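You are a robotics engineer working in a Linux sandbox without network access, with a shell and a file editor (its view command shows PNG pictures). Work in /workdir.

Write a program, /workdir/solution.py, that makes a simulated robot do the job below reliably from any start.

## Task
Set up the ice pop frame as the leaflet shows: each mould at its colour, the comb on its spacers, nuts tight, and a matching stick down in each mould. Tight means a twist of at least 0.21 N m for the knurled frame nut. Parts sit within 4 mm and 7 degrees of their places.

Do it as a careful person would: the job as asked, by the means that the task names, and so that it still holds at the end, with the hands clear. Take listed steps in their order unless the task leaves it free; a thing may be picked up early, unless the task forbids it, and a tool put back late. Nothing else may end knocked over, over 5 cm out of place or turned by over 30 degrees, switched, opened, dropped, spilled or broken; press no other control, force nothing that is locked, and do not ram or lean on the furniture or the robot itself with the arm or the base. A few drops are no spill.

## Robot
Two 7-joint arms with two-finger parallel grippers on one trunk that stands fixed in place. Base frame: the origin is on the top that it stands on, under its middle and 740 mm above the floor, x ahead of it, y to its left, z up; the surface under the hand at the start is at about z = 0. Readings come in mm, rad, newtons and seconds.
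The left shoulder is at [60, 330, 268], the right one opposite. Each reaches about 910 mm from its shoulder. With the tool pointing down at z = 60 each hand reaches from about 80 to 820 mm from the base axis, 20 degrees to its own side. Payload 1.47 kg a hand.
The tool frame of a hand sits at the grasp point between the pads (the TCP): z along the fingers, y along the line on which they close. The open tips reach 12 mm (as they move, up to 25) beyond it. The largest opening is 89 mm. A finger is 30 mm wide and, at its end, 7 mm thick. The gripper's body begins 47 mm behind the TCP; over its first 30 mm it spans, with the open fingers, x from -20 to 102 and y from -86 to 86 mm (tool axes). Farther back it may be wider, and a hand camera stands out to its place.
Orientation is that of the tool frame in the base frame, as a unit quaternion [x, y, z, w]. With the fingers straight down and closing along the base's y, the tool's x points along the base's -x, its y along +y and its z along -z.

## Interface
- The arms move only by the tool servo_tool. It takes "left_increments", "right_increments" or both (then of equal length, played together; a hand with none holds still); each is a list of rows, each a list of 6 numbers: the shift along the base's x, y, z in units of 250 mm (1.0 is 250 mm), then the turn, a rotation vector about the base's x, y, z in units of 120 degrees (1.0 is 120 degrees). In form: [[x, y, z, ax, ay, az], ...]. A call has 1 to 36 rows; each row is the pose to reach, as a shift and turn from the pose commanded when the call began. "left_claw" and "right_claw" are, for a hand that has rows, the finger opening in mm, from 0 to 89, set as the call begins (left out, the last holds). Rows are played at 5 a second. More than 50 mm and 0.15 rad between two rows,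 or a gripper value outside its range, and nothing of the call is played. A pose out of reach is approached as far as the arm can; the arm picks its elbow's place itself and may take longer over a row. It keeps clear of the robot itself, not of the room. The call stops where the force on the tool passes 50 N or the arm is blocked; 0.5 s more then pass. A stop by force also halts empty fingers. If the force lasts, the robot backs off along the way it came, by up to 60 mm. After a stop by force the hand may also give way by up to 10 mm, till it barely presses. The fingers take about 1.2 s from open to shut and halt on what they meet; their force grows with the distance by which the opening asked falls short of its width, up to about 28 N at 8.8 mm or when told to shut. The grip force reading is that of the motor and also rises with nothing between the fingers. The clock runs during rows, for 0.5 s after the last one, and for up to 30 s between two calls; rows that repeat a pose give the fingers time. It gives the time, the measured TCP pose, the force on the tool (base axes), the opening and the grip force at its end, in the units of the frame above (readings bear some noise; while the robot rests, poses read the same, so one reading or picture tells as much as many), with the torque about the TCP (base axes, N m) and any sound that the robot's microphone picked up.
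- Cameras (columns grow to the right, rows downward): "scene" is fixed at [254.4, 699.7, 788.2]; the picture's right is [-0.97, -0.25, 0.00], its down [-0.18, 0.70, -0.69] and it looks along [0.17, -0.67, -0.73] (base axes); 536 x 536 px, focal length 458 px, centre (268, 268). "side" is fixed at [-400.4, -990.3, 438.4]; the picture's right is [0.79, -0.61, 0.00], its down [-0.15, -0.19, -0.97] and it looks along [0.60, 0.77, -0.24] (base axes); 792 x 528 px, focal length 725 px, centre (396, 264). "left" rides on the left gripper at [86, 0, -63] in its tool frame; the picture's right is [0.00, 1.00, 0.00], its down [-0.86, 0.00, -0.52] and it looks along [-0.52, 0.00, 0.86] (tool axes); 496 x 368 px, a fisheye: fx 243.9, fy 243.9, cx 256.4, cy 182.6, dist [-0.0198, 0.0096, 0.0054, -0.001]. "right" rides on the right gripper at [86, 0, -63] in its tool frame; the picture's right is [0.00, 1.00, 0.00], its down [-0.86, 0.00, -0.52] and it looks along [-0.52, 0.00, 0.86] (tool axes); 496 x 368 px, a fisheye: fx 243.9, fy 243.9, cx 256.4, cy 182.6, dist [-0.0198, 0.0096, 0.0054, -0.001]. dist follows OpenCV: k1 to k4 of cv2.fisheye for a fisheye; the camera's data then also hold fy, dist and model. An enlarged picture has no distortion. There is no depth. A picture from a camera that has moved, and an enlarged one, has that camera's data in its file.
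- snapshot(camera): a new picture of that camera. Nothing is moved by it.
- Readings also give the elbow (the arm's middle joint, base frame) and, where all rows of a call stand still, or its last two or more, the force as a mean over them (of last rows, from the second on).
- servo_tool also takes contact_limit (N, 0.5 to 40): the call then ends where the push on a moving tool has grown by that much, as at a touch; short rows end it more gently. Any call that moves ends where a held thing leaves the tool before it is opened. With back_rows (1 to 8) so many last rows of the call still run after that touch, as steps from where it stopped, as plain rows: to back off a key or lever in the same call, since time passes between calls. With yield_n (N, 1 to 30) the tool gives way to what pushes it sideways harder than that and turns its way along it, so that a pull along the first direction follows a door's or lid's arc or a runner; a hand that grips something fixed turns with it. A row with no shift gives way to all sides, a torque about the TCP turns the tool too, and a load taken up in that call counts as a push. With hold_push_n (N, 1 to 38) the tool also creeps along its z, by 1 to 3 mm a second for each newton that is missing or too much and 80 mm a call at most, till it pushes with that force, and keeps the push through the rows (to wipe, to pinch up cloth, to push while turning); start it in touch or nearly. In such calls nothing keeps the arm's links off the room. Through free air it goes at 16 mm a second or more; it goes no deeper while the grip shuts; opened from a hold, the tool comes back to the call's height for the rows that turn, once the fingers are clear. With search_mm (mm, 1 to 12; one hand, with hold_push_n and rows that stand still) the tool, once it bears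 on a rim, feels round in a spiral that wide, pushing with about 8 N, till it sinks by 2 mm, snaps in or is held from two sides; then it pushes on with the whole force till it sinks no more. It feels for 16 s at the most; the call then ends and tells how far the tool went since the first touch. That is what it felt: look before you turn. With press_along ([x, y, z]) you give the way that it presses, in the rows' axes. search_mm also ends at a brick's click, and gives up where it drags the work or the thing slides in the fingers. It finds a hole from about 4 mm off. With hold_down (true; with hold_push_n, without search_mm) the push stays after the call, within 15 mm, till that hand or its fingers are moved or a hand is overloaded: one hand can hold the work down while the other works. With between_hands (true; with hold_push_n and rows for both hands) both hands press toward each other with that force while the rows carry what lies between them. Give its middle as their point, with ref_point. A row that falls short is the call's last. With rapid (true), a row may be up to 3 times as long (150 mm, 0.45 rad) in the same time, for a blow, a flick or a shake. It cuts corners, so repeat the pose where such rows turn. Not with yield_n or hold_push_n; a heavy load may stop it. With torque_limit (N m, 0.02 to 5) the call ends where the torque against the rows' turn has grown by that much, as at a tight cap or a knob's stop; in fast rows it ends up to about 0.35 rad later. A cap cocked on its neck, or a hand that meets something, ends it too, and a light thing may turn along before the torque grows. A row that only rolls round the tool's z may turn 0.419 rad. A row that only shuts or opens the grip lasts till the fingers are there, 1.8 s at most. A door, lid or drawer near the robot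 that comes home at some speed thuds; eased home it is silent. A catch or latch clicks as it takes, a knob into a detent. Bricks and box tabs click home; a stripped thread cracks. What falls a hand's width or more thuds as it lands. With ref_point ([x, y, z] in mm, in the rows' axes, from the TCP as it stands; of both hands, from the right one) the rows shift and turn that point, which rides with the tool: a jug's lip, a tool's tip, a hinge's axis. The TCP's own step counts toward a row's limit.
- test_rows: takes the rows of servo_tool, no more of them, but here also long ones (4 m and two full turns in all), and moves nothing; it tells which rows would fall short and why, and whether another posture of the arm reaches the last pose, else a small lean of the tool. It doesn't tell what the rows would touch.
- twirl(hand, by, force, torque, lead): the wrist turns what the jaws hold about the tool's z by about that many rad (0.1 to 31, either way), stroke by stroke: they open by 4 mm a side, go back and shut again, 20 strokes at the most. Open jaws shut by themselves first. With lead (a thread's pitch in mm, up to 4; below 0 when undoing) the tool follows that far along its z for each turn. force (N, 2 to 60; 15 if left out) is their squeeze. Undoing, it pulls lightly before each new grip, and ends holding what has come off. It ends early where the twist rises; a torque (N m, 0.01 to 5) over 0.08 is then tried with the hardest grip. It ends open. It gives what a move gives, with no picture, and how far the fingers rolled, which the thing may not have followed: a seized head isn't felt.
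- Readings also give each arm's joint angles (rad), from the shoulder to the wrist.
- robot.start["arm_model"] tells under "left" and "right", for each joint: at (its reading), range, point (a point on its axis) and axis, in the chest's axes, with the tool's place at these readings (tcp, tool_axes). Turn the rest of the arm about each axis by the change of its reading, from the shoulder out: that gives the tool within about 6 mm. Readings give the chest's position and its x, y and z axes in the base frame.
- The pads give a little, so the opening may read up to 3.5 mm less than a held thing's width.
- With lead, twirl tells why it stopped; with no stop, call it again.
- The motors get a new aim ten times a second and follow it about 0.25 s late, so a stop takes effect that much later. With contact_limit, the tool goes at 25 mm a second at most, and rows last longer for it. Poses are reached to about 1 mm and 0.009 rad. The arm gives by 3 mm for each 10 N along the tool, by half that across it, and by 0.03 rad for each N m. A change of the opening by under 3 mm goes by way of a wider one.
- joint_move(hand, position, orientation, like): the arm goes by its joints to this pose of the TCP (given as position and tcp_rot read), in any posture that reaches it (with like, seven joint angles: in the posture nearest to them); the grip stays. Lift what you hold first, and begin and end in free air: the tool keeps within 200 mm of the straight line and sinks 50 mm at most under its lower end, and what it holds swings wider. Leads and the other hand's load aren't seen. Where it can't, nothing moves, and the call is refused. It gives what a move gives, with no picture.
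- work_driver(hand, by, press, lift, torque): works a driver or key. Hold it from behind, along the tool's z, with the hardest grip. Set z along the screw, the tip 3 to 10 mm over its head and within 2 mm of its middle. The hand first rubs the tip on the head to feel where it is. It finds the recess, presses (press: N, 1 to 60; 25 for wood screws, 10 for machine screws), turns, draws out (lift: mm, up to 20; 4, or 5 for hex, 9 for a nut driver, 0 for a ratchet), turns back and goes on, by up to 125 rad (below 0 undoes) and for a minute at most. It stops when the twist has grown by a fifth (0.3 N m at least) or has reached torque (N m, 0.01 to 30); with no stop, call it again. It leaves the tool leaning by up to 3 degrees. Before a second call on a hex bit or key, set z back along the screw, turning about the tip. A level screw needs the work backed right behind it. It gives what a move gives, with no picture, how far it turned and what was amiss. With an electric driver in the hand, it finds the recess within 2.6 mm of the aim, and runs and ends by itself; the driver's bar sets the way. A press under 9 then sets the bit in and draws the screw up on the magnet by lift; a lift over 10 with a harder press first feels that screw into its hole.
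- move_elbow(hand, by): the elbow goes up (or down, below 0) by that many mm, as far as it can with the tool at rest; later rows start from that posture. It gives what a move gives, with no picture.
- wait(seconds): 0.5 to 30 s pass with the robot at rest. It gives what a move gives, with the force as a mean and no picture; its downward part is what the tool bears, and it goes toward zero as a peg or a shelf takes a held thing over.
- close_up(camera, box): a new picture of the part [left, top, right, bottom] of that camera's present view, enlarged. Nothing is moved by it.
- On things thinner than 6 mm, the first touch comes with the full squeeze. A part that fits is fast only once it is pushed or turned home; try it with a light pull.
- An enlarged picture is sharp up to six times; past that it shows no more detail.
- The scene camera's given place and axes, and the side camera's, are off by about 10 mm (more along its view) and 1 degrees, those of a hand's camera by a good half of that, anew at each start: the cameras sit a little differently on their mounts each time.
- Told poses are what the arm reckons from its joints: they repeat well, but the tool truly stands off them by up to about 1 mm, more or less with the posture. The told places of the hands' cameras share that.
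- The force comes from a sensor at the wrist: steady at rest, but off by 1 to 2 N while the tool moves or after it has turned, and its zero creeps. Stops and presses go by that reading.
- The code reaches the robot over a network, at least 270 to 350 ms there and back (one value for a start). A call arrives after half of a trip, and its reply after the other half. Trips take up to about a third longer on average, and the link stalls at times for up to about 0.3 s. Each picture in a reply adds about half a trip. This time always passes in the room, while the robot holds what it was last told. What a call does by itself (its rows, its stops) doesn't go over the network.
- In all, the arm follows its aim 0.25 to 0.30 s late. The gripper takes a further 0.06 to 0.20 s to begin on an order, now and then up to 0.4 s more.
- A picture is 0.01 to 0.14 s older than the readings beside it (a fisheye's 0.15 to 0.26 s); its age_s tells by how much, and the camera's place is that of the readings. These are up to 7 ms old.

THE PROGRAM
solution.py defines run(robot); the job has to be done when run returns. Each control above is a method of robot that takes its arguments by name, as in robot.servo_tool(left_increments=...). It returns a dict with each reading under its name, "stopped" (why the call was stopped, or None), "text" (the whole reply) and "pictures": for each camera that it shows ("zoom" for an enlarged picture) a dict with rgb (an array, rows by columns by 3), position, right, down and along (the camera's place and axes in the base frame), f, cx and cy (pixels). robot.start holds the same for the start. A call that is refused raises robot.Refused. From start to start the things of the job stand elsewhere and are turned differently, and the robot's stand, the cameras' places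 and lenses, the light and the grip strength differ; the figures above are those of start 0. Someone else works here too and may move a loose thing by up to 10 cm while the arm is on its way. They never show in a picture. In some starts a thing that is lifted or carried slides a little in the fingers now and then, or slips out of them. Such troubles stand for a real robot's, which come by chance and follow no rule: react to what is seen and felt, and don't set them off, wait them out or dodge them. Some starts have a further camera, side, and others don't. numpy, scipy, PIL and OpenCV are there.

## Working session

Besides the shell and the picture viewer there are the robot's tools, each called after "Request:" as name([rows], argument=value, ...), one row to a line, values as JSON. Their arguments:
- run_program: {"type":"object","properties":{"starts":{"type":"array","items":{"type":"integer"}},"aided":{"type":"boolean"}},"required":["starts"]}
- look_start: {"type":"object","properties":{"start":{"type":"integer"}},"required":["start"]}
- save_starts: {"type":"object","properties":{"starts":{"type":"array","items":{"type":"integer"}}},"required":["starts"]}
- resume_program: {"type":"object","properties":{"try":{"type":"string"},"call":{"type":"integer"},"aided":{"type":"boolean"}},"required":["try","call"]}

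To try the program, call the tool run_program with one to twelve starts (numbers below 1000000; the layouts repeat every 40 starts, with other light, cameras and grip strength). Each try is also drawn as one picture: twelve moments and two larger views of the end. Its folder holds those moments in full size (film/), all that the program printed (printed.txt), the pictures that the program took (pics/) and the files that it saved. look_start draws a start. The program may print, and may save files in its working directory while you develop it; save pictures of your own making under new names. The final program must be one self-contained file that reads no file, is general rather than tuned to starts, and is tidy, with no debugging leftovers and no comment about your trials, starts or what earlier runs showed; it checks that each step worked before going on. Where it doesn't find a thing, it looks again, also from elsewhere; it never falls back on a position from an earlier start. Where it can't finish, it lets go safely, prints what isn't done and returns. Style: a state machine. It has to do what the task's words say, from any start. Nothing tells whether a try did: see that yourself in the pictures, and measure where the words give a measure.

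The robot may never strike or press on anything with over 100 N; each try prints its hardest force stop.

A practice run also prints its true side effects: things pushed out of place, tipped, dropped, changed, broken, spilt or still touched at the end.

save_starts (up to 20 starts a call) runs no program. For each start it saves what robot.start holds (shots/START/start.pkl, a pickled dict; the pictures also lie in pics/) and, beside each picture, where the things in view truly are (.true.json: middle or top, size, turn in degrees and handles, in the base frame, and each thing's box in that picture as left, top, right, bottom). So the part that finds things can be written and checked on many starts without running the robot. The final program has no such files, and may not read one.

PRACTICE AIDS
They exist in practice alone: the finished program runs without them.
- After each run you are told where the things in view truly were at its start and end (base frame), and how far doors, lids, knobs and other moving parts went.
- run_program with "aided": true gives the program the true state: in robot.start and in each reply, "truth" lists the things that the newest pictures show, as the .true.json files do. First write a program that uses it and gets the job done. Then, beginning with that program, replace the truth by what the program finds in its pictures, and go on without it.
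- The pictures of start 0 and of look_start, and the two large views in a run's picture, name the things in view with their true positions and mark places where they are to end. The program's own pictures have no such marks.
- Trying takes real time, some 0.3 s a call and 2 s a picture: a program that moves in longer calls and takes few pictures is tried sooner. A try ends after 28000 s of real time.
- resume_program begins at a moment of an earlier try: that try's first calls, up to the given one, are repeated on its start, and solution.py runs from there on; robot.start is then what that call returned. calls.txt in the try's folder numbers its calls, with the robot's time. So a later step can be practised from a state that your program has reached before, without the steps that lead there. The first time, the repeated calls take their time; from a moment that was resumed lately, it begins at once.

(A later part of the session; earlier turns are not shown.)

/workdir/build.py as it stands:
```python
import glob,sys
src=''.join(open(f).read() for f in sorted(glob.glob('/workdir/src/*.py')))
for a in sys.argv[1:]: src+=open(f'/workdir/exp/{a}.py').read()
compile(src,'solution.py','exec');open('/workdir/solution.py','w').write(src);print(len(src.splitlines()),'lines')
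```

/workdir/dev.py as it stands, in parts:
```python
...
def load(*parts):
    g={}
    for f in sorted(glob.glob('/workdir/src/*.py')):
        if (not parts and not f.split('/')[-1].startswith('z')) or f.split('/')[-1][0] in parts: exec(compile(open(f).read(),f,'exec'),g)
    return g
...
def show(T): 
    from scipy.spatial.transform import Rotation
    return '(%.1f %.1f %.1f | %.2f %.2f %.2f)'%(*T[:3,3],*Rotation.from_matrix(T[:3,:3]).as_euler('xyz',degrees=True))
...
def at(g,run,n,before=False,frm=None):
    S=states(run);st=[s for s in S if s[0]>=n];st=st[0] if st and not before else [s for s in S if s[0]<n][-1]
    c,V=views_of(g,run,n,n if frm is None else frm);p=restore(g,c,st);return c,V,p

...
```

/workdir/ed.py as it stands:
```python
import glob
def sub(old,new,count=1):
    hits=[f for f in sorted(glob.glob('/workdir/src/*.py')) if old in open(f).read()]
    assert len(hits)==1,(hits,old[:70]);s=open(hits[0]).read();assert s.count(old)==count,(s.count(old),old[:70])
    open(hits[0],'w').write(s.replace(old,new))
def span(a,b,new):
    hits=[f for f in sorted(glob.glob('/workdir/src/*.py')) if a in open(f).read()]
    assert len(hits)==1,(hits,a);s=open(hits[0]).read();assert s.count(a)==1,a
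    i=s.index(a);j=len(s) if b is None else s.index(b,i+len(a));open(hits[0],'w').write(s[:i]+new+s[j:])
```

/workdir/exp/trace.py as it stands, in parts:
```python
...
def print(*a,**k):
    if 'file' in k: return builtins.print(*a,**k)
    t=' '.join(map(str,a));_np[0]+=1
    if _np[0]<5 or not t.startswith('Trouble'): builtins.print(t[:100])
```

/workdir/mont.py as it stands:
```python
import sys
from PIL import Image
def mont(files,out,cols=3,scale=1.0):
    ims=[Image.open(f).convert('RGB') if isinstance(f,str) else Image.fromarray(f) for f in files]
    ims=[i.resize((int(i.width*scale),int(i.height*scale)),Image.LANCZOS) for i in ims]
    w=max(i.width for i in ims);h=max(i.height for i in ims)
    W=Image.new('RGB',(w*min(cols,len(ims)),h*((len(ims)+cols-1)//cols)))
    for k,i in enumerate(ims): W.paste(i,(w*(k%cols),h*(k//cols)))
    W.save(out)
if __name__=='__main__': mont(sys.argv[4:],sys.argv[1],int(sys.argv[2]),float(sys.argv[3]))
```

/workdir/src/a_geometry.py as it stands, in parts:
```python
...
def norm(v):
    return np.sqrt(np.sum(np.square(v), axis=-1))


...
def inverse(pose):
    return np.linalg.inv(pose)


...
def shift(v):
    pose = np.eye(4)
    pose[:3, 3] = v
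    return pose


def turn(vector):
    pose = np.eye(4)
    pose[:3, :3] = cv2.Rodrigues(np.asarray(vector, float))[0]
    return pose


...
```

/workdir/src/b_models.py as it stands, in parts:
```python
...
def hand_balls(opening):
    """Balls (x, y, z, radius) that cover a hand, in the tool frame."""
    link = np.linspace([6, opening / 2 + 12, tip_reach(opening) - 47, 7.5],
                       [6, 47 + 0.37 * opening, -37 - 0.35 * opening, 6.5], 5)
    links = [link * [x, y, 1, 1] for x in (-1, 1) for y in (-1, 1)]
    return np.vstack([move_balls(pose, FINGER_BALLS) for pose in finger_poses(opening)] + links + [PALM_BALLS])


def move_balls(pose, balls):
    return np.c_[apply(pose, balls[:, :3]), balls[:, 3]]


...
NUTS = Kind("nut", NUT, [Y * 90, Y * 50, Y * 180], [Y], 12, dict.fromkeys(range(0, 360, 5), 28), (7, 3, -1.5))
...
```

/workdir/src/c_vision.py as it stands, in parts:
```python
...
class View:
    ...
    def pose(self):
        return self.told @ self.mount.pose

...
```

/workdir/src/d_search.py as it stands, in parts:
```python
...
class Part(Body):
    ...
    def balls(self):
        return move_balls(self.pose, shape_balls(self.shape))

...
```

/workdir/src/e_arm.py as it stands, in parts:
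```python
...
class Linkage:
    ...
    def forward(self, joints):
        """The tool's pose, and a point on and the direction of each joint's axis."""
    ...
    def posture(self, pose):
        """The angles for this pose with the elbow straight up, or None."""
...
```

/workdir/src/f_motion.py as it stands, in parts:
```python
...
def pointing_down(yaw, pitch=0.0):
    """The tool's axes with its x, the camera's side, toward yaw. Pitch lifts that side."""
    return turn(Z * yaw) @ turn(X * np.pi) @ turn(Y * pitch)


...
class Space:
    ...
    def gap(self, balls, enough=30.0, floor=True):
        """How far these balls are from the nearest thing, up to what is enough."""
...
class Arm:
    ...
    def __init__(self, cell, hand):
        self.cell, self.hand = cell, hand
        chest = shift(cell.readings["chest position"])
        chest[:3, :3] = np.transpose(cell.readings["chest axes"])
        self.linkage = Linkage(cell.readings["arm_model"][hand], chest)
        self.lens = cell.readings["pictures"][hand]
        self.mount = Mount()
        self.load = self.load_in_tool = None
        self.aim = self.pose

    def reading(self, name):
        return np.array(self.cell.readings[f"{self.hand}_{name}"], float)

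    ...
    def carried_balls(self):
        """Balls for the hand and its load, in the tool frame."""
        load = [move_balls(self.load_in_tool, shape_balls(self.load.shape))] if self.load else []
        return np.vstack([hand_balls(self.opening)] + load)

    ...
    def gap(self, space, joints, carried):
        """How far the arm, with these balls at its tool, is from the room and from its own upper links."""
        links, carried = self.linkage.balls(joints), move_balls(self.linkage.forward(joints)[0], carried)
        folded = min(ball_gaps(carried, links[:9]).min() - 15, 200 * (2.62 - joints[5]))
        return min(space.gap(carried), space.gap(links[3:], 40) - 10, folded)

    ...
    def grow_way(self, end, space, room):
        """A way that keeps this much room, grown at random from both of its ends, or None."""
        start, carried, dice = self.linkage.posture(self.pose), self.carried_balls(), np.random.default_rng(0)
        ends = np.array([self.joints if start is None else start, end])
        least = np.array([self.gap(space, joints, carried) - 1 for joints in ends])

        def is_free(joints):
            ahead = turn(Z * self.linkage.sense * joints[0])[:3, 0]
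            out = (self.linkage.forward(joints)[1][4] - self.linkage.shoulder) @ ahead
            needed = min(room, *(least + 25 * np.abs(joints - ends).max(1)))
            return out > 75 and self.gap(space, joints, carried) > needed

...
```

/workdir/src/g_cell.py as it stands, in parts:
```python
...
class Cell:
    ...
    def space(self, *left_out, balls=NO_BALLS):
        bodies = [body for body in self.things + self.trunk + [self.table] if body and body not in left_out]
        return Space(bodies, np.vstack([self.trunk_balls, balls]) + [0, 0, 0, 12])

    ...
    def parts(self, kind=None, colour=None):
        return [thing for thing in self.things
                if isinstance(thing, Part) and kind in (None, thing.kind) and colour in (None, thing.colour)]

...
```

View /workdir/runs/047_start405/film.png

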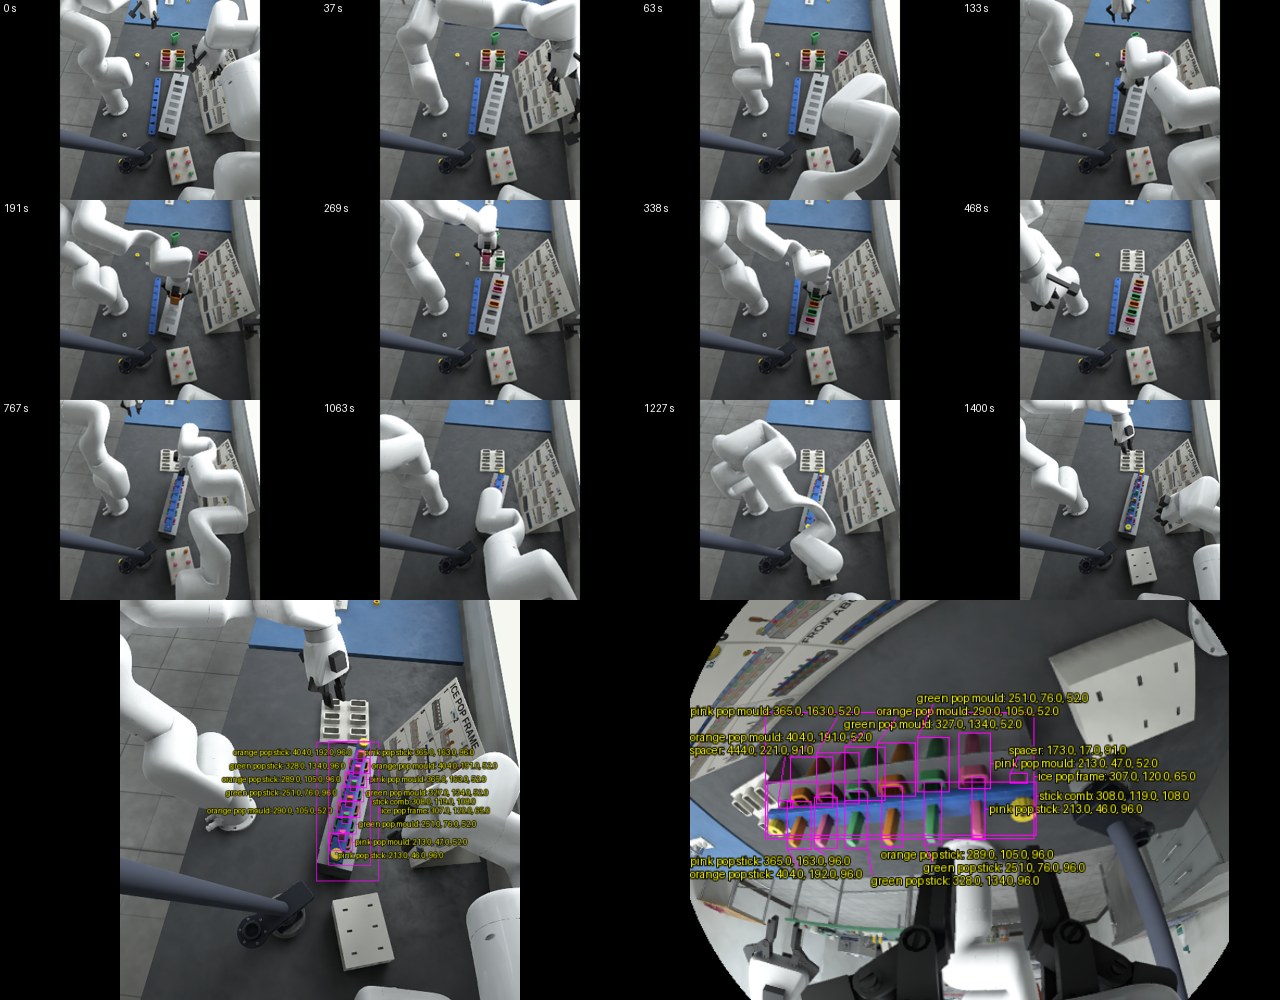

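```bash
cd /workdir && cat > d71.py <<'E'
from dev import *
import sys,time
g=load();globals().update(g)
run='runs/047_start405'
for n in (360,362,364,367,370,373,385,388,391):
    c,V,p=at(g,run,n)
    arm=c.arms[0];nut=min(c.parts(NUTS),key=lambda q:norm(q.bulk-arm.pose[:3,3]))
    if n>=362:
        if n==362: lit=inverse(arm.pose)@nut.pose
        arm.load=nut;arm.load_in_tool=lit;nut.pose=arm.pose@lit
    sp=c.space(nut);j=arm.joints;jp=arm.linkage.posture(arm.pose)
    print(n,show(arm.pose),'gap',round(arm.gap(sp,j,arm.carried_balls()),1),'hand',round(sp.gap(move_balls(arm.pose,hand_balls(arm.opening))),1),'load',round(sp.gap(nut.balls()),1),'links',round(sp.gap(arm.linkage.balls(j)[3:],40),1),j.round(2),None if jp is None else jp.round(2))
E
python3 d71.py
```

```text
360 (-108.1 77.2 68.4 | -179.53 29.79 122.06) gap 8.7 hand 8.9 load -8.1 links 40.0 [ 1.87 -0.29  0.55  2.89 -0.78  0.53 -1.06] [ 2.39 -0.24  0.    2.87 -0.97  0.63 -0.93]
362 (-97.1 59.1 30.9 | -179.75 30.20 122.11) gap -7.9 hand 3.2 load -8.1 links 26.3 [ 1.69 -0.06  0.59  2.82 -1.2   0.5  -0.76] [ 2.28 -0.05  0.    2.82 -1.23  0.53 -0.74]
364 (-103.7 70.2 52.3 | -179.75 30.20 122.11) gap 9.5 hand 9.6 load 13.2 links 40.0 [ 1.76 -0.2   0.6   2.87 -0.95  0.5  -0.93] [ 2.35 -0.16  0.    2.85 -1.07  0.59 -0.85]
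367 (-103.6 70.1 52.1 | -179.75 30.20 122.11) gap 9.8 hand 9.5 load 13.1 links 40.0 [ 1.76 -0.19  0.6   2.87 -0.95  0.5  -0.93] [ 2.35 -0.15  0.    2.85 -1.08  0.59 -0.85]
370 (-103.5 70.1 52.1 | -179.75 30.20 122.11) gap 9.8 hand 9.5 load 13.1 links 40.0 [ 1.76 -0.19  0.6   2.87 -0.95  0.5  -0.93] [ 2.34 -0.15  0.    2.85 -1.08  0.59 -0.85]
373 (-103.6 70.1 52.1 | -179.75 30.20 122.11) gap 9.8 hand 9.5 load 13.1 links 40.0 [ 1.76 -0.19  0.6   2.87 -0.95  0.5  -0.93] [ 2.35 -0.15  0.    2.85 -1.08  0.59 -0.85]
385 (-103.6 70.1 52.1 | -179.75 30.20 122.11) gap 9.8 hand 9.5 load 13.1 links 40.0 [ 1.76 -0.19  0.6   2.87 -0.95  0.5  -0.93] [ 2.35 -0.15  0.    2.85 -1.08  0.59 -0.85]
388 (-103.6 70.1 52.1 | -179.75 30.20 122.11) gap 9.8 hand 9.5 load 13.1 links 40.0 [ 1.76 -0.19  0.6   2.87 -0.95  0.5  -0.93] [ 2.35 -0.15  0.    2.85 -1.08  0.59 -0.85]
391 (-103.6 70.1 52.1 | -179.75 30.20 122.11) gap 9.8 hand 9.5 load 13.1 links 40.0 [ 1.76 -0.19  0.6   2.87 -0.95  0.5  -0.93] [ 2.35 -0.15  0.    2.85 -1.08  0.59 -0.85]
```

```bash
cd /workdir && python3 - <<'E'
from ed import *
sub("""        start, carried, dice = self.linkage.posture(self.pose), self.carried_balls(), np.random.default_rng(0)
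""","""        start, carried, dice = self.linkage.posture(self.pose), self.carried_balls(), self.dice
""")
sub("""        self.aim = self.pose

    def reading""","""        self.aim = self.pose
        self.dice = np.random.default_rng(0)

    def reading""")
E
cat > d72.py <<'E'
from dev import *
import sys,time
g=load();globals().update(g)
run='runs/047_start405'
c,V,p=at(g,run,362);arm=c.arms[0];nut=min(c.parts(NUTS),key=lambda q:norm(q.bulk-arm.pose[:3,3]));lit=inverse(arm.pose)@nut.pose
c,V,p=at(g,run,364);arm=c.arms[0];nut=min(c.parts(NUTS),key=lambda q:norm(q.bulk-arm.pose[:3,3]))
arm.load=nut;arm.load_in_tool=lit;nut.pose=arm.pose@lit
sp=c.space(nut)
for back in (0,15,30,45,60,90,120):
    for way in (-arm.pose[:3,2],Z):
        j=arm.linkage.posture(shift(way*back)@arm.pose)
        print(back,None if j is None else (round(arm.gap(sp,j,arm.carried_balls()),1),round((arm.linkage.forward(j)[1][4]-arm.linkage.shoulder)@turn(Z*arm.linkage.sense*j[0])[:3,0])),end='  ')
    print()
end=arm.linkage.posture(shift([200,100,220])@pointing_down(0))
for room in (25,12):
    t=time.time();r=[arm.grow_way(end,sp,room) for _ in range(10)];print(room,[x and len(x) for x in r],time.time()-t)
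E
python3 d72.py
```

```text
0 (np.float64(9.6), 225)  0 (np.float64(9.6), 225)  
15 (np.float64(9.6), 220)  15 (np.float64(2.0), 220)  
30 (np.float64(11.3), 216)  30 (np.float64(-4.2), 216)  
45 (np.float64(14.8), 213)  45 (np.float64(-6.9), 213)  
60 (np.float64(20.9), 210)  60 (np.float64(-6.8), 210)  
90 (np.float64(30.0), 208)  90 (np.float64(4.8), 206)  
120 (np.float64(30.0), 209)  120 (np.float64(23.3), 204)  
25 [None, 94, None, 100, 82, 90, 96, 84, 100, 112] 7.792171955108643
12 [96, 108, 86, 104, 102, 86, 106, 94, 92, 88] 9.797524452209473
```

```bash
cd /workdir && python3 build.py logtail trace && grep -n "default_rng" src/*.py
```

```text
2536 lines
src/b_models.py:144:        hull, dice = ConvexHull(corners), np.random.default_rng(0)
src/d_search.py:235:    evidence, dice = Evidence(views, kind, colour, known), np.random.default_rng(len(views))
src/f_motion.py:82:        self.dice = np.random.default_rng(0)
```

Request:
run_program(starts=[445,421,425,433,436,420,427,439,407,410,402,432])

```text
start 445: the program ran to its end; ended at 1124 s after 456 calls; force stops 0; side effects: none; picture: runs/048_start445/film.png
truly, at the start (base frame, mm): ice pop frame middle [307.0, 120.0, 65.0], turned -143.0 degrees; orange pop mould middle [559.0, 360.0, 50.0], turned -131.0 degrees; pink pop mould middle [455.0, 371.0, 50.0], turned -131.0 degrees; green pop mould middle [642.0, 502.0, 42.0], turned 83.0 degrees; orange pop mould middle [495.0, 416.0, 50.0], turned -131.0 degrees; green pop mould middle [520.0, 315.0, 50.0], turned -131.0 degrees; pink pop mould middle [674.0, 268.0, 42.0], turned -142.0 degrees; orange pop stick middle [69.0, -173.0, 62.0], turned -118.0 degrees; pink pop stick middle [144.0, -159.0, 62.0], turned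 -118.0 degrees; green pop stick middle [121.0, -201.0, 62.0], turned -118.0 degrees; orange pop stick middle [167.0, -117.0, 62.0], turned -118.0 degrees; green pop stick middle [114.0, -88.0, 62.0], turned -118.0 degrees; pink pop stick middle [92.0, -130.0, 62.0], turned -118.0 degrees; stick comb middle [236.0, 202.0, 6.0], turned -134.0 degrees; spacer middle [375.0, 462.0, 11.0], turned 35.0 degrees; spacer middle [-4.0, 153.0, 11.0], turned 28.0 degrees
truly, at the end (base frame, mm): ice pop frame middle [307.0, 120.0, 65.0], turned -143.0 degrees; orange pop mould middle [404.0, 192.0, 52.0], turned -143.0 degrees; pink pop mould middle [212.0, 48.0, 52.0], turned -143.0 degrees; green pop mould middle [327.0, 135.0, 52.0], turned 37.0 degrees; orange pop mould middle [289.0, 106.0, 52.0], turned -143.0 degrees; green pop mould middle [251.0, 77.0, 52.0], turned -143.0 degrees; pink pop mould middle [366.0, 164.0, 52.0], turned -143.0 degrees; orange pop stick middle [289.0, 105.0, 96.0], turned -143.0 degrees; pink pop stick middle [366.0, 163.0, 96.0], turned -143.0 degrees; green pop stick middle [251.0, 77.0, 96.0], turned -143.0 degrees; orange pop stick middle [404.0, 193.0, 96.0], turned -143.0 degrees; green pop stick middle [328.0, 134.0, 96.0], turned -143.0 degrees; pink pop stick middle [212.0, 48.0, 96.0], turned -143.0 degrees; stick comb middle [308.0, 120.0, 108.0], turned -143.0 degrees; spacer middle [443.0, 222.0, 91.0], turned 80.0 degrees; spacer middle [173.0, 17.0, 91.0], turned 71.0 degrees
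The frame is set up.
t 1123.1 calls 456

start 421: the program ran to its end; ended at 1020 s after 418 calls; force stops 0; side effects: none; picture: runs/048_start421/film.png
truly, at the start (base frame, mm): ice pop frame middle [402.0, 115.0, 65.0], turned -144.0 degrees; orange pop mould middle [687.0, 301.0, 42.0], turned -42.0 degrees; pink pop mould middle [516.0, 353.0, 50.0], turned -134.0 degrees; green pop mould middle [700.0, 501.0, 42.0], turned -18.0 degrees; orange pop mould middle [558.0, 396.0, 50.0], turned -134.0 degrees; green pop mould middle [578.0, 294.0, 50.0], turned -134.0 degrees; pink pop mould middle [766.0, 422.0, 42.0], turned -76.0 degrees; orange pop stick middle [139.0, -121.0, 62.0], turned -154.0 degrees; pink pop stick middle [209.0, -154.0, 62.0], turned -154.0 degrees; green pop stick middle [166.0, -175.0, 62.0], turned -154.0 degrees; orange pop stick middle [252.0, -133.0, 62.0], turned -154.0 degrees; green pop stick middle [226.0, -79.0, 62.0], turned -154.0 degrees; pink pop stick middle [183.0, -100.0, 62.0], turned -154.0 degrees; stick comb middle [284.0, 262.0, 6.0], turned 71.0 degrees; spacer middle [409.0, 429.0, 11.0], turned -18.0 degrees; spacer middle [80.0, 153.0, 11.0], turned -48.0 degrees
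truly, at the end (base frame, mm): ice pop frame middle [402.0, 115.0, 65.0], turned -144.0 degrees; orange pop mould middle [501.0, 183.0, 52.0], turned 36.0 degrees; pink pop mould middle [305.0, 44.0, 52.0], turned -145.0 degrees; green pop mould middle [422.0, 128.0, 52.0], turned 35.0 degrees; orange pop mould middle [382.0, 100.0, 52.0], turned -145.0 degrees; green pop mould middle [344.0, 72.0, 52.0], turned -144.0 degrees; pink pop mould middle [461.0, 155.0, 52.0], turned -144.0 degrees; orange pop stick middle [384.0, 100.0, 96.0], turned -145.0 degrees; pink pop stick middle [306.0, 45.0, 96.0], turned -145.0 degrees; green pop stick middle [345.0, 72.0, 96.0], turned -144.0 degrees; orange pop stick middle [501.0, 183.0, 96.0], turned -145.0 degrees; green pop stick middle [423.0, 128.0, 96.0], turned -145.0 degrees; pink pop stick middle [463.0, 156.0, 96.0], turned -145.0 degrees; stick comb middle [403.0, 114.0, 108.0], turned -145.0 degrees; spacer middle [541.0, 213.0, 91.0], turned -23.0 degrees; spacer middle [265.0, 16.0, 91.0], turned -36.0 degrees
The frame is set up.
t 1019.4 calls 418

start 425: the program ran to its end; ended at 1042 s after 431 calls; force stops 0; side effects: none; picture: runs/048_start425/film.png
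truly, at the start (base frame, mm): ice pop frame middle [391.0, 134.0, 65.0], turned -144.0 degrees; orange pop mould middle [644.0, 323.0, 50.0], turned -143.0 degrees; pink pop mould middle [544.0, 355.0, 50.0], turned -143.0 degrees; green pop mould middle [627.0, 589.0, 42.0], turned 165.0 degrees; orange pop mould middle [592.0, 391.0, 50.0], turned -143.0 degrees; green pop mould middle [596.0, 287.0, 50.0], turned -143.0 degrees; pink pop mould middle [743.0, 450.0, 42.0], turned -138.0 degrees; orange pop stick middle [135.0, -156.0, 62.0], turned -121.0 degrees; pink pop stick middle [211.0, -146.0, 62.0], turned -121.0 degrees; green pop stick middle [186.0, -187.0, 62.0], turned -121.0 degrees; orange pop stick middle [236.0, -105.0, 62.0], turned -121.0 degrees; green pop stick middle [185.0, -74.0, 62.0], turned -121.0 degrees; pink pop stick middle [160.0, -115.0, 62.0], turned -121.0 degrees; stick comb middle [285.0, 235.0, 6.0], turned 53.0 degrees; spacer middle [313.0, 426.0, 11.0], turned 173.0 degrees; spacer middle [103.0, 176.0, 11.0], turned -136.0 degrees
truly, at the end (base frame, mm): ice pop frame middle [391.0, 134.0, 65.0], turned -144.0 degrees; orange pop mould middle [488.0, 203.0, 52.0], turned -144.0 degrees; pink pop mould middle [295.0, 63.0, 52.0], turned -144.0 degrees; green pop mould middle [411.0, 147.0, 52.0], turned -144.0 degrees; orange pop mould middle [372.0, 118.0, 52.0], turned -144.0 degrees; green pop mould middle [333.0, 91.0, 52.0], turned -144.0 degrees; pink pop mould middle [449.0, 176.0, 52.0], turned -144.0 degrees; orange pop stick middle [372.0, 120.0, 96.0], turned -144.0 degrees; pink pop stick middle [450.0, 176.0, 96.0], turned -144.0 degrees; green pop stick middle [333.0, 92.0, 96.0], turned -144.0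 degrees; orange pop stick middle [488.0, 205.0, 96.0], turned -144.0 degrees; green pop stick middle [411.0, 149.0, 96.0], turned -144.0 degrees; pink pop stick middle [295.0, 63.0, 96.0], turned -144.0 degrees; stick comb middle [391.0, 134.0, 108.0], turned -144.0 degrees; spacer middle [529.0, 234.0, 91.0], turned 129.0 degrees; spacer middle [254.0, 33.0, 91.0], turned -131.0 degrees
The frame is set up.
t 1041.7 calls 431

start 433: the program ran to its end; ended at 453 s after 230 calls; force stops 0; side effects: none; picture: runs/048_start433/film.png
truly, at the start (base frame, mm): ice pop frame middle [291.0, 153.0, 65.0], turned -133.0 degrees; orange pop mould middle [557.0, 341.0, 50.0], turned -135.0 degrees; pink pop mould middle [401.0, 467.0, 13.0], turned 109.0 degrees; green pop mould middle [689.0, 373.0, 42.0], turned -64.0 degrees; orange pop mould middle [496.0, 402.0, 50.0], turned -135.0 degrees; green pop mould middle [482.0, 211.0, 42.0], turned -17.0 degrees; pink pop mould middle [635.0, 265.0, 42.0], turned 102.0 degrees; orange pop stick middle [83.0, -160.0, 62.0], turned -129.0 degrees; pink pop stick middle [160.0, -160.0, 62.0], turned -129.0 degrees; green pop stick middle [130.0, -197.0, 62.0], turned -129.0 degrees; orange pop stick middle [190.0, -123.0, 62.0], turned -129.0 degrees; green pop stick middle [144.0, -85.0, 62.0], turned -129.0 degrees; pink pop stick middle [113.0, -122.0, 62.0], turned -129.0 degrees; stick comb middle [202.0, 195.0, 6.0], turned -133.0 degrees; spacer middle [209.0, 426.0, 11.0], turned -125.0 degrees; spacer middle [97.0, 199.0, 11.0], turned -152.0 degrees
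truly, at the end (base frame, mm): ice pop frame middle [291.0, 153.0, 65.0], turned -133.0 degrees; orange pop mould middle [275.0, 135.0, 52.0], turned -133.0 degrees; pink pop mould middle [210.0, 66.0, 52.0], turned -133.0 degrees; green pop mould middle [309.0, 170.0, 52.0], turned -134.0 degrees; orange pop mould middle [375.0, 240.0, 52.0], turned -133.0 degrees; green pop mould middle [243.0, 100.0, 52.0], turned 46.0 degrees; pink pop mould middle [341.0, 205.0, 52.0], turned 47.0 degrees; orange pop stick middle [83.0, -160.0, 62.0], turned -129.0 degrees; pink pop stick middle [160.0, -160.0, 62.0], turned -129.0 degrees; green pop stick middle [130.0, -197.0, 62.0], turned -129.0 degrees; orange pop stick middle [190.0, -123.0, 62.0], turned -129.0 degrees; green pop stick middle [144.0, -85.0, 62.0], turned -129.0 degrees; pink pop stick middle [113.0, -122.0, 62.0], turned -129.0 degrees; stick comb middle [202.0, 195.0, 6.0], turned -133.0 degrees; spacer middle [409.0, 276.0, 91.0], turned -90.0 degrees; spacer middle [176.0, 28.0, 91.0], turned -157.0 degrees
Trouble in 'grip': the fingers met something on the way to the white spacer
Not done: blue comb at +0 mm, yellow nut at -170 mm, yellow nut at +170 mm, orange stick at -120 mm,
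t 452.6 calls 230

start 436: the program ran to its end; ended at 989 s after 414 calls; force stops 0; side effects: none; picture: runs/048_start436/film.png
truly, at the start (base frame, mm): ice pop frame middle [407.0, 138.0, 65.0], turned -141.0 degrees; orange pop mould middle [628.0, 341.0, 50.0], turned -135.0 degrees; pink pop mould middle [525.0, 359.0, 50.0], turned -135.0 degrees; green pop mould middle [563.0, 531.0, 42.0], turned 31.0 degrees; orange pop mould middle [567.0, 402.0, 50.0], turned -135.0 degrees; green pop mould middle [586.0, 298.0, 50.0], turned -135.0 degrees; pink pop mould middle [767.0, 424.0, 42.0], turned -91.0 degrees; orange pop stick middle [138.0, -127.0, 62.0], turned -105.0 degrees; pink pop stick middle [209.0, -96.0, 62.0], turned -105.0 degrees; green pop stick middle [196.0, -142.0, 62.0], turned -105.0 degrees; orange pop stick middle [221.0, -50.0, 62.0], turned -105.0 degrees; green pop stick middle [163.0, -34.0, 62.0], turned -105.0 degrees; pink pop stick middle [151.0, -80.0, 62.0], turned -105.0 degrees; stick comb middle [306.0, 211.0, 6.0], turned -139.0 degrees; spacer middle [355.0, 402.0, 11.0], turned -170.0 degrees; spacer middle [79.0, 53.0, 11.0], turned 65.0 degrees
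truly, at the end (base frame, mm): ice pop frame middle [406.0, 138.0, 65.0], turned -141.0 degrees; orange pop mould middle [500.0, 212.0, 52.0], turned -141.0 degrees; pink pop mould middle [313.0, 62.0, 52.0], turned -141.0 degrees; green pop mould middle [425.0, 152.0, 52.0], turned 38.0 degrees; orange pop mould middle [388.0, 122.0, 52.0], turned -141.0 degrees; green pop mould middle [351.0, 92.0, 52.0], turned -141.0 degrees; pink pop mould middle [462.0, 183.0, 52.0], turned -141.0 degrees; orange pop stick middle [389.0, 123.0, 96.0], turned -141.0 degrees; pink pop stick middle [464.0, 183.0, 96.0], turned -141.0 degrees; green pop stick middle [351.0, 92.0, 96.0], turned -141.0 degrees; orange pop stick middle [501.0, 213.0, 96.0], turned -141.0 degrees; green pop stick middle [426.0, 152.0, 96.0], turned -141.0 degrees; pink pop stick middle [314.0, 62.0, 96.0], turned -141.0 degrees; stick comb middle [408.0, 138.0, 108.0], turned -141.0 degrees; spacer middle [539.0, 245.0, 91.0], turned 152.0 degrees; spacer middle [274.0, 31.0, 91.0], turned 100.0 degrees
The frame is set up.
t 988.6 calls 414

start 420: the program ran to its end; ended at 1115 s after 453 calls; force stops 0; side effects: none; picture: runs/048_start420/film.png
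truly, at the start (base frame, mm): ice pop frame middle [392.0, 84.0, 65.0], turned -84.0 degrees; orange pop mould middle [403.0, 385.0, 50.0], turned -90.0 degrees; pink pop mould middle [317.0, 325.0, 50.0], turned -90.0 degrees; green pop mould middle [255.0, 557.0, 42.0], turned -5.0 degrees; orange pop mould middle [317.0, 385.0, 50.0], turned -90.0 degrees; green pop mould middle [533.0, 286.0, 42.0], turned 50.0 degrees; pink pop mould middle [416.0, 536.0, 42.0], turned -83.0 degrees; orange pop stick middle [220.0, -295.0, 62.0], turned -91.0 degrees; pink pop stick middle [281.0, -248.0, 62.0], turned -91.0 degrees; green pop stick middle [280.0, -296.0, 62.0], turned -91.0 degrees; orange pop stick middle [282.0, -200.0, 62.0], turned -91.0 degrees; green pop stick middle [222.0, -199.0, 62.0], turned -91.0 degrees; pink pop stick middle [221.0, -247.0, 62.0], turned -91.0 degrees; stick comb middle [257.0, 35.0, 6.0], turned -79.0 degrees; spacer middle [168.0, 223.0, 11.0], turned 4.0 degrees; spacer middle [158.0, -74.0, 11.0], turned 82.0 degrees
truly, at the end (base frame, mm): ice pop frame middle [391.0, 84.0, 65.0], turned -84.0 degrees; orange pop mould middle [395.0, 60.0, 52.0], turned -84.0 degrees; pink pop mould middle [404.0, -35.0, 52.0], turned -84.0 degrees; green pop mould middle [390.0, 108.0, 52.0], turned -84.0 degrees; orange pop mould middle [380.0, 203.0, 52.0], turned -84.0 degrees; green pop mould middle [399.0, 13.0, 52.0], turned 96.0 degrees; pink pop mould middle [385.0, 156.0, 52.0], turned -84.0 degrees; orange pop stick middle [395.0, 60.0, 96.0], turned -84.0 degrees; pink pop stick middle [405.0, -35.0, 96.0], turned -84.0 degrees; green pop stick middle [400.0, 14.0, 96.0], turned -84.0 degrees; orange pop stick middle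 [381.0, 204.0, 96.0], turned -85.0 degrees; green pop stick middle [390.0, 109.0, 96.0], turned -84.0 degrees; pink pop stick middle [386.0, 156.0, 96.0], turned -84.0 degrees; stick comb middle [392.0, 85.0, 108.0], turned -84.0 degrees; spacer middle [374.0, 253.0, 91.0], turned -38.0 degrees; spacer middle [410.0, -85.0, 91.0], turned 67.0 degrees
The frame is set up.
t 1114.2 calls 453

start 427: the program ran to its end; ended at 1674 s after 711 calls; force stops 0; side effects: none; picture: runs/048_start427/film.png
truly, at the start (base frame, mm): ice pop frame middle [304.0, -38.0, 65.0], turned -96.0 degrees; orange pop mould middle [353.0, 285.0, 50.0], turned -90.0 degrees; pink pop mould middle [267.0, 225.0, 50.0], turned -90.0 degrees; green pop mould middle [226.0, 439.0, 42.0], turned 92.0 degrees; orange pop mould middle [182.0, 273.0, 13.0], turned 12.0 degrees; green pop mould middle [353.0, 225.0, 50.0], turned -90.0 degrees; pink pop mould middle [432.0, 276.0, 42.0], turned -151.0 degrees; orange pop stick middle [324.0, -434.0, 62.0], turned -65.0 degrees; pink pop stick middle [359.0, -365.0, 62.0], turned -65.0 degrees; green pop stick middle [379.0, -409.0, 62.0], turned -65.0 degrees; orange pop stick middle [339.0, -322.0, 62.0], turned -65.0 degrees; green pop stick middle [284.0, -347.0, 62.0], turned -65.0 degrees; pink pop stick middle [304.0, -390.0, 62.0], turned -65.0 degrees; stick comb middle [164.0, -23.0, 6.0], turned -98.0 degrees; spacer middle [28.0, 128.0, 11.0], turned 100.0 degrees; spacer middle [67.0, -230.0, 11.0], turned -161.0 degrees
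truly, at the end (base frame, mm): ice pop frame middle [303.0, -37.0, 65.0], turned -96.0 degrees; orange pop mould middle [316.0, 83.0, 52.0], turned -96.0 degrees; pink pop mould middle [293.0, -156.0, 52.0], turned -96.0 degrees; green pop mould middle [306.0, -14.0, 52.0], turned 84.0 degrees; orange pop mould middle [302.0, -61.0, 52.0], turned 84.0 degrees; green pop mould middle [297.0, -110.0, 52.0], turned -96.0 degrees; pink pop mould middle [311.0, 34.0, 52.0], turned -96.0 degrees; orange pop stick middle [301.0, -62.0, 96.0], turned -96.0 degrees; pink pop stick middle [311.0, 33.0, 96.0], turned -96.0 degrees; green pop stick middle [297.0, -110.0, 96.0], turned -96.0 degrees; orange pop stick middle [316.0, 82.0, 96.0], turned -96.0 degrees; green pop stick middle [306.0, -15.0, 96.0], turned -96.0 degrees; pink pop stick middle [292.0, -158.0, 96.0], turned -96.0 degrees; stick comb middle [304.0, -38.0, 108.0], turned -96.0 degrees; spacer middle [321.0, 132.0, 91.0], turned 127.0 degrees; spacer middle [288.0, -207.0, 91.0], turned -143.0 degrees
Trouble in 'lift': the yellow nut slipped out of the fingers
Trouble in 'approach': the yellow nut isn't where it was
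Trouble in 'approach': the yellow nut isn't where it was
Trouble in 'approach': the yellow nut isn't where it was
The frame is set up.
t 1672.8 calls 711

start 439: the program ran to its end; ended at 1093 s after 479 calls; force stops 0; side effects: none; picture: runs/048_start439/film.png
truly, at the start (base frame, mm): ice pop frame middle [399.0, -231.0, 65.0], turned -102.0 degrees; orange pop mould middle [391.0, 96.0, 50.0], turned -75.0 degrees; pink pop mould middle [323.0, 16.0, 50.0], turned -75.0 degrees; green pop mould middle [292.0, 132.0, 50.0], turned -75.0 degrees; orange pop mould middle [308.0, 74.0, 50.0], turned -75.0 degrees; green pop mould middle [406.0, 38.0, 50.0], turned -75.0 degrees; pink pop mould middle [375.0, 154.0, 50.0], turned -75.0 degrees; orange pop stick middle [272.0, -588.0, 62.0], turned -94.0 degrees; pink pop stick middle [335.0, -543.0, 62.0], turned -94.0 degrees; green pop stick middle [332.0, -591.0, 62.0], turned -94.0 degrees; orange pop stick middle [338.0, -496.0, 62.0], turned -94.0 degrees; green pop stick middle [278.0, -492.0, 62.0], turned -94.0 degrees; pink pop stick middle [275.0, -540.0, 62.0], turned -94.0 degrees; stick comb middle [239.0, -250.0, 6.0], turned -87.0 degrees; spacer middle [108.0, -103.0, 11.0], turned 126.0 degrees; spacer middle [118.0, -412.0, 11.0], turned 115.0 degrees
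truly, at the end (base frame, mm): ice pop frame middle [399.0, -231.0, 65.0], turned -102.0 degrees; orange pop mould middle [425.0, -114.0, 52.0], turned -102.0 degrees; pink pop mould middle [377.0, -349.0, 52.0], turned -102.0 degrees; green pop mould middle [406.0, -208.0, 52.0], turned -102.0 degrees; orange pop mould middle [396.0, -256.0, 52.0], turned -102.0 degrees; green pop mould middle [386.0, -302.0, 52.0], turned -102.0 degrees; pink pop mould middle [414.0, -161.0, 52.0], turned -102.0 degrees; orange pop stick middle [396.0, -254.0, 96.0], turned -102.0 degrees; pink pop stick middle [415.0, -161.0, 96.0], turned -102.0 degrees; green pop stick middle [386.0, -302.0, 96.0], turned -102.0 degrees; orange pop stick middle [425.0, -114.0, 96.0], turned -102.0 degrees; green pop stick middle [406.0, -208.0, 96.0], turned -102.0 degrees; pink pop stick middle [376.0, -349.0, 96.0], turned -102.0 degrees; stick comb middle [401.0, -231.0, 108.0], turned -102.0 degrees; spacer middle [435.0, -65.0, 91.0], turned 96.0 degrees; spacer middle [366.0, -398.0, 91.0], turned 106.0 degrees
Trouble in 'approach': the white spacer isn't where it was
The frame is set up.
t 1092.3 calls 479

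start 407: the program ran to its end; ended at 982 s after 429 calls; force stops 0; side effects: none; picture: runs/048_start407/film.png
truly, at the start (base frame, mm): ice pop frame middle [361.0, 0.0, 65.0], turned 95.0 degrees; orange pop mould middle [386.0, 313.0, 50.0], turned -89.0 degrees; pink pop mould middle [301.0, 253.0, 50.0], turned -89.0 degrees; green pop mould middle [253.0, 511.0, 42.0], turned 33.0 degrees; orange pop mould middle [300.0, 313.0, 50.0], turned -89.0 degrees; green pop mould middle [387.0, 253.0, 50.0], turned -89.0 degrees; pink pop mould middle [371.0, 453.0, 42.0], turned 112.0 degrees; orange pop stick middle [385.0, -336.0, 62.0], turned -94.0 degrees; pink pop stick middle [448.0, -292.0, 62.0], turned -94.0 degrees; green pop stick middle [445.0, -340.0, 62.0], turned -94.0 degrees; orange pop stick middle [451.0, -244.0, 62.0], turned -94.0 degrees; green pop stick middle [391.0, -241.0, 62.0], turned -94.0 degrees; pink pop stick middle [388.0, -289.0, 62.0], turned -94.0 degrees; stick comb middle [250.0, 20.0, 6.0], turned -90.0 degrees; spacer middle [200.0, 175.0, 11.0], turned 148.0 degrees; spacer middle [193.0, -32.0, 11.0], turned 157.0 degrees
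truly, at the end (base frame, mm): ice pop frame middle [361.0, 0.0, 65.0], turned 95.0 degrees; orange pop mould middle [370.0, -120.0, 52.0], turned -85.0 degrees; pink pop mould middle [366.0, -73.0, 52.0], turned -85.0 degrees; green pop mould middle [354.0, 72.0, 52.0], turned 95.0 degrees; orange pop mould middle [357.0, 24.0, 52.0], turned -85.0 degrees; green pop mould middle [362.0, -25.0, 52.0], turned -85.0 degrees; pink pop mould middle [350.0, 119.0, 52.0], turned 95.0 degrees; orange pop stick middle [371.0, -120.0, 96.0], turned -85.0 degrees; pink pop stick middle [366.0, -72.0, 96.0], turned -85.0 degrees; green pop stick middle [362.0, -24.0, 96.0], turned -85.0 degrees; orange pop stick middle [358.0, 24.0, 96.0], turned -85.0 degrees; green pop stick middle [354.0, 71.0, 96.0], turned -85.0 degrees; pink pop stick middle [350.0, 119.0, 96.0], turned -85.0 degrees; stick comb middle [360.0, 0.0, 108.0], turned 95.0 degrees; spacer middle [345.0, 169.0, 91.0], turned 117.0 degrees; spacer middle [375.0, -170.0, 91.0], turned 180.0 degrees
The frame is set up.
t 981.0 calls 429

start 410: the program ran to its end; ended at 1096 s after 480 calls; force stops 0; side effects: none; picture: runs/048_start410/film.png
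truly, at the start (base frame, mm): ice pop frame middle [327.0, -20.0, 65.0], turned -96.0 degrees; orange pop mould middle [355.0, 429.0, 13.0], turned 104.0 degrees; pink pop mould middle [317.0, 225.0, 50.0], turned -90.0 degrees; green pop mould middle [263.0, 460.0, 13.0], turned -83.0 degrees; orange pop mould middle [317.0, 285.0, 50.0], turned -90.0 degrees; green pop mould middle [403.0, 225.0, 50.0], turned -90.0 degrees; pink pop mould middle [415.0, 484.0, 42.0], turned -136.0 degrees; orange pop stick middle [333.0, -385.0, 62.0], turned -103.0 degrees; pink pop stick middle [403.0, -353.0, 62.0], turned -103.0 degrees; green pop stick middle [392.0, -399.0, 62.0], turned -103.0 degrees; orange pop stick middle [414.0, -306.0, 62.0], turned -103.0 degrees; green pop stick middle [356.0, -292.0, 62.0], turned -103.0 degrees; pink pop stick middle [345.0, -339.0, 62.0], turned -103.0 degrees; stick comb middle [114.0, -71.0, 6.0], turned 86.0 degrees; spacer middle [232.0, 272.0, 11.0], turned -172.0 degrees; spacer middle [183.0, -183.0, 11.0], turned -39.0 degrees
truly, at the end (base frame, mm): ice pop frame middle [327.0, -20.0, 65.0], turned -96.0 degrees; orange pop mould middle [340.0, 99.0, 52.0], turned -96.0 degrees; pink pop mould middle [315.0, -140.0, 52.0], turned -96.0 degrees; green pop mould middle [330.0, 4.0, 52.0], turned 84.0 degrees; orange pop mould middle [325.0, -45.0, 52.0], turned -96.0 degrees; green pop mould middle [321.0, -92.0, 52.0], turned -96.0 degrees; pink pop mould middle [335.0, 51.0, 52.0], turned -96.0 degrees; orange pop stick middle [326.0, -43.0, 96.0], turned -96.0 degrees; pink pop stick middle [316.0, -138.0, 96.0], turned -96.0 degrees; green pop stick middle [320.0, -91.0, 96.0], turned -96.0 degrees; orange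 pop stick middle [340.0, 101.0, 96.0], turned -96.0 degrees; green pop stick middle [331.0, 5.0, 96.0], turned -96.0 degrees; pink pop stick middle [335.0, 52.0, 96.0], turned -96.0 degrees; stick comb middle [328.0, -19.0, 108.0], turned -96.0 degrees; spacer middle [345.0, 149.0, 91.0], turned 171.0 degrees; spacer middle [310.0, -190.0, 91.0], turned -20.0 degrees
Trouble in 'carry': the orange mould slipped out of the fingers
The frame is set up.
t 1095.5 calls 480

start 402: the program ran to its end; ended at 1122 s after 504 calls; force stops 0; side effects: none; picture: runs/048_start402/film.png
truly, at the start (base frame, mm): ice pop frame middle [391.0, 76.0, 65.0], turned -102.0 degrees; orange pop mould middle [403.0, 385.0, 50.0], turned -90.0 degrees; pink pop mould middle [237.0, 302.0, 13.0], turned -172.0 degrees; green pop mould middle [206.0, 550.0, 42.0], turned 177.0 degrees; orange pop mould middle [317.0, 385.0, 50.0], turned -90.0 degrees; green pop mould middle [403.0, 325.0, 50.0], turned -90.0 degrees; pink pop mould middle [563.0, 405.0, 42.0], turned -6.0 degrees; orange pop stick middle [289.0, -299.0, 62.0], turned -77.0 degrees; pink pop stick middle [337.0, -238.0, 62.0], turned -77.0 degrees; green pop stick middle [348.0, -285.0, 62.0], turned -77.0 degrees; orange pop stick middle [326.0, -191.0, 62.0], turned -77.0 degrees; green pop stick middle [267.0, -205.0, 62.0], turned -77.0 degrees; pink pop stick middle [278.0, -252.0, 62.0], turned -77.0 degrees; stick comb middle [243.0, 64.0, 6.0], turned -90.0 degrees; spacer middle [187.0, 186.0, 11.0], turned -70.0 degrees; spacer middle [122.0, -42.0, 11.0], turned -140.0 degrees
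truly, at the end (base frame, mm): ice pop frame middle [391.0, 76.0, 65.0], turned -102.0 degrees; orange pop mould middle [416.0, 193.0, 52.0], turned -102.0 degrees; pink pop mould middle [368.0, -42.0, 52.0], turned 78.0 degrees; green pop mould middle [397.0, 99.0, 52.0], turned 79.0 degrees; orange pop mould middle [387.0, 52.0, 52.0], turned -102.0 degrees; green pop mould middle [378.0, 5.0, 52.0], turned -102.0 degrees; pink pop mould middle [407.0, 147.0, 52.0], turned 78.0 degrees; orange pop stick middle [388.0, 52.0, 96.0], turned -101.0 degrees; pink pop stick middle [408.0, 147.0, 96.0], turned -102.0 degrees; green pop stick middle [379.0, 6.0, 96.0], turned -102.0 degrees; orange pop stick middle [417.0, 194.0, 96.0], turned -101.0 degrees; green pop stick middle [398.0, 100.0, 96.0], turned -102.0 degrees; pink pop stick middle [369.0, -41.0, 96.0], turned -102.0 degrees; stick comb middle [393.0, 76.0, 108.0], turned -102.0 degrees; spacer middle [427.0, 242.0, 91.0], turned -90.0 degrees; spacer middle [358.0, -91.0, 91.0], turned -110.0 degrees
Trouble in 'carry': the right hand would fall short
Trouble in 'approach': the white spacer isn't where it was
The frame is set up.
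t 1121.7 calls 504

start 432: the program ran to its end; ended at 979 s after 418 calls; force stops 0; side effects: none; picture: runs/048_start432/film.png
truly, at the start (base frame, mm): ice pop frame middle [372.0, -41.0, 65.0], turned -88.0 degrees; orange pop mould middle [403.0, 285.0, 50.0], turned -90.0 degrees; pink pop mould middle [317.0, 172.0, 44.0], turned 104.0 degrees; green pop mould middle [391.0, 462.0, 42.0], turned 155.0 degrees; orange pop mould middle [317.0, 285.0, 50.0], turned -90.0 degrees; green pop mould middle [509.0, 177.0, 42.0], turned 97.0 degrees; pink pop mould middle [518.0, 350.0, 42.0], turned -156.0 degrees; orange pop stick middle [293.0, -385.0, 62.0], turned -103.0 degrees; pink pop stick middle [362.0, -352.0, 62.0], turned -103.0 degrees; green pop stick middle [351.0, -399.0, 62.0], turned -103.0 degrees; orange pop stick middle [373.0, -306.0, 62.0], turned -103.0 degrees; green pop stick middle [315.0, -292.0, 62.0], turned -103.0 degrees; pink pop stick middle [304.0, -339.0, 62.0], turned -103.0 degrees; stick comb middle [193.0, -14.0, 6.0], turned -90.0 degrees; spacer middle [284.0, 100.0, 11.0], turned -78.0 degrees; spacer middle [267.0, -190.0, 11.0], turned -161.0 degrees
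truly, at the end (base frame, mm): ice pop frame middle [372.0, -41.0, 65.0], turned -88.0 degrees; orange pop mould middle [374.0, -66.0, 52.0], turned -88.0 degrees; pink pop mould middle [377.0, -161.0, 52.0], turned 92.0 degrees; green pop mould middle [373.0, -17.0, 52.0], turned 92.0 degrees; orange pop mould middle [370.0, 78.0, 52.0], turned -88.0 degrees; green pop mould middle [376.0, -113.0, 52.0], turned 92.0 degrees; pink pop mould middle [372.0, 32.0, 52.0], turned -88.0 degrees; orange pop stick middle [375.0, -65.0, 96.0], turned -88.0 degrees; pink pop stick middle [377.0, -162.0, 96.0], turned -88.0 degrees; green pop stick middle [376.0, -113.0, 96.0], turned -88.0 degrees; orange pop stick middle [371.0, 78.0, 96.0], turned -89.0 degrees; green pop stick middle [374.0, -18.0, 96.0], turned -89.0 degrees; pink pop stick middle [372.0, 31.0, 96.0], turned -88.0 degrees; stick comb middle [374.0, -41.0, 108.0], turned -88.0 degrees; spacer middle [369.0, 129.0, 91.0], turned -79.0 degrees; spacer middle [378.0, -211.0, 91.0], turned -145.0 degrees
The frame is set up.
t 978.4 calls 418
```

```bash
cd /workdir && cp -r src bak/src13; for d in runs/048_*; do echo -n "$(grep -c 'rose to the torque' $d/notes.txt) "; done; echo; awk '$1>=226' runs/048_start433/notes.txt | cut -c1-170 | head -16; awk '$1>=226' runs/048_start433/notes.txt | grep TROUBLE | sort | uniq -c
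```

```text
2 2 2 2 2 2 2 2 0 2 2 2 
226   416   lower [-0.1 0.4 -0.2|-0.0 0.2 -0.2] [0.1 0.  0. ] [0.   0.02 0.01]
229   419     frame True [-0.2 -0.1 -0.2|-0.0 -0.0 0.1] 0.94 392
229   419     refit white spacer [0.4 -0.1 0.0|0.0 0.0 0.0] 0.96
229   419 == blue comb (201.3 195.3 0.0|0.0 -0.0 -133.3) right w40/40 p16 r0 cost 31.2 -> (217.3 263.5 0.0|0.0 -0.0 -133.3) cpu 1.5
229   419     detour None cpu 0.2
229   419 TROUBLE travel no free way for the right arm
229   419 == blue comb (201.3 195.3 0.0|0.0 -0.0 -133.3) right w40/40 p16 r0 cost 37.8 -> (160.4 205.0 0.0|0.0 -0.0 -133.3) cpu 1.5
229   419     detour None cpu 0.2
229   419 TROUBLE travel no free way for the right arm
229   419 == blue comb (201.3 195.3 0.0|0.0 -0.0 -133.3) right w40/40 p-12 r0 cost 37.4 -> (217.3 263.5 0.0|0.0 -0.0 -133.3) cpu 1.4
229   419     detour None cpu 0.2
229   419 TROUBLE travel no free way for the right arm
229   419 == blue comb (201.3 195.3 0.0|0.0 -0.0 -133.3) right w40/40 p16 r0 cost 41.0 -> (258.1 301.0 0.0|0.0 -0.0 -133.3) cpu 1.4
229   419     detour None cpu 0.2
229   419 TROUBLE travel no free way for the right arm
229   419 == blue comb (201.3 195.3 0.0|0.0 -0.0 -133.3) right w40/40 p-12 r0 cost 45.7 -> (160.4 205.0 0.0|0.0 -0.0 -133.3) cpu 1.6
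     25 229   419 TROUBLE travel no free way for the right arm
```

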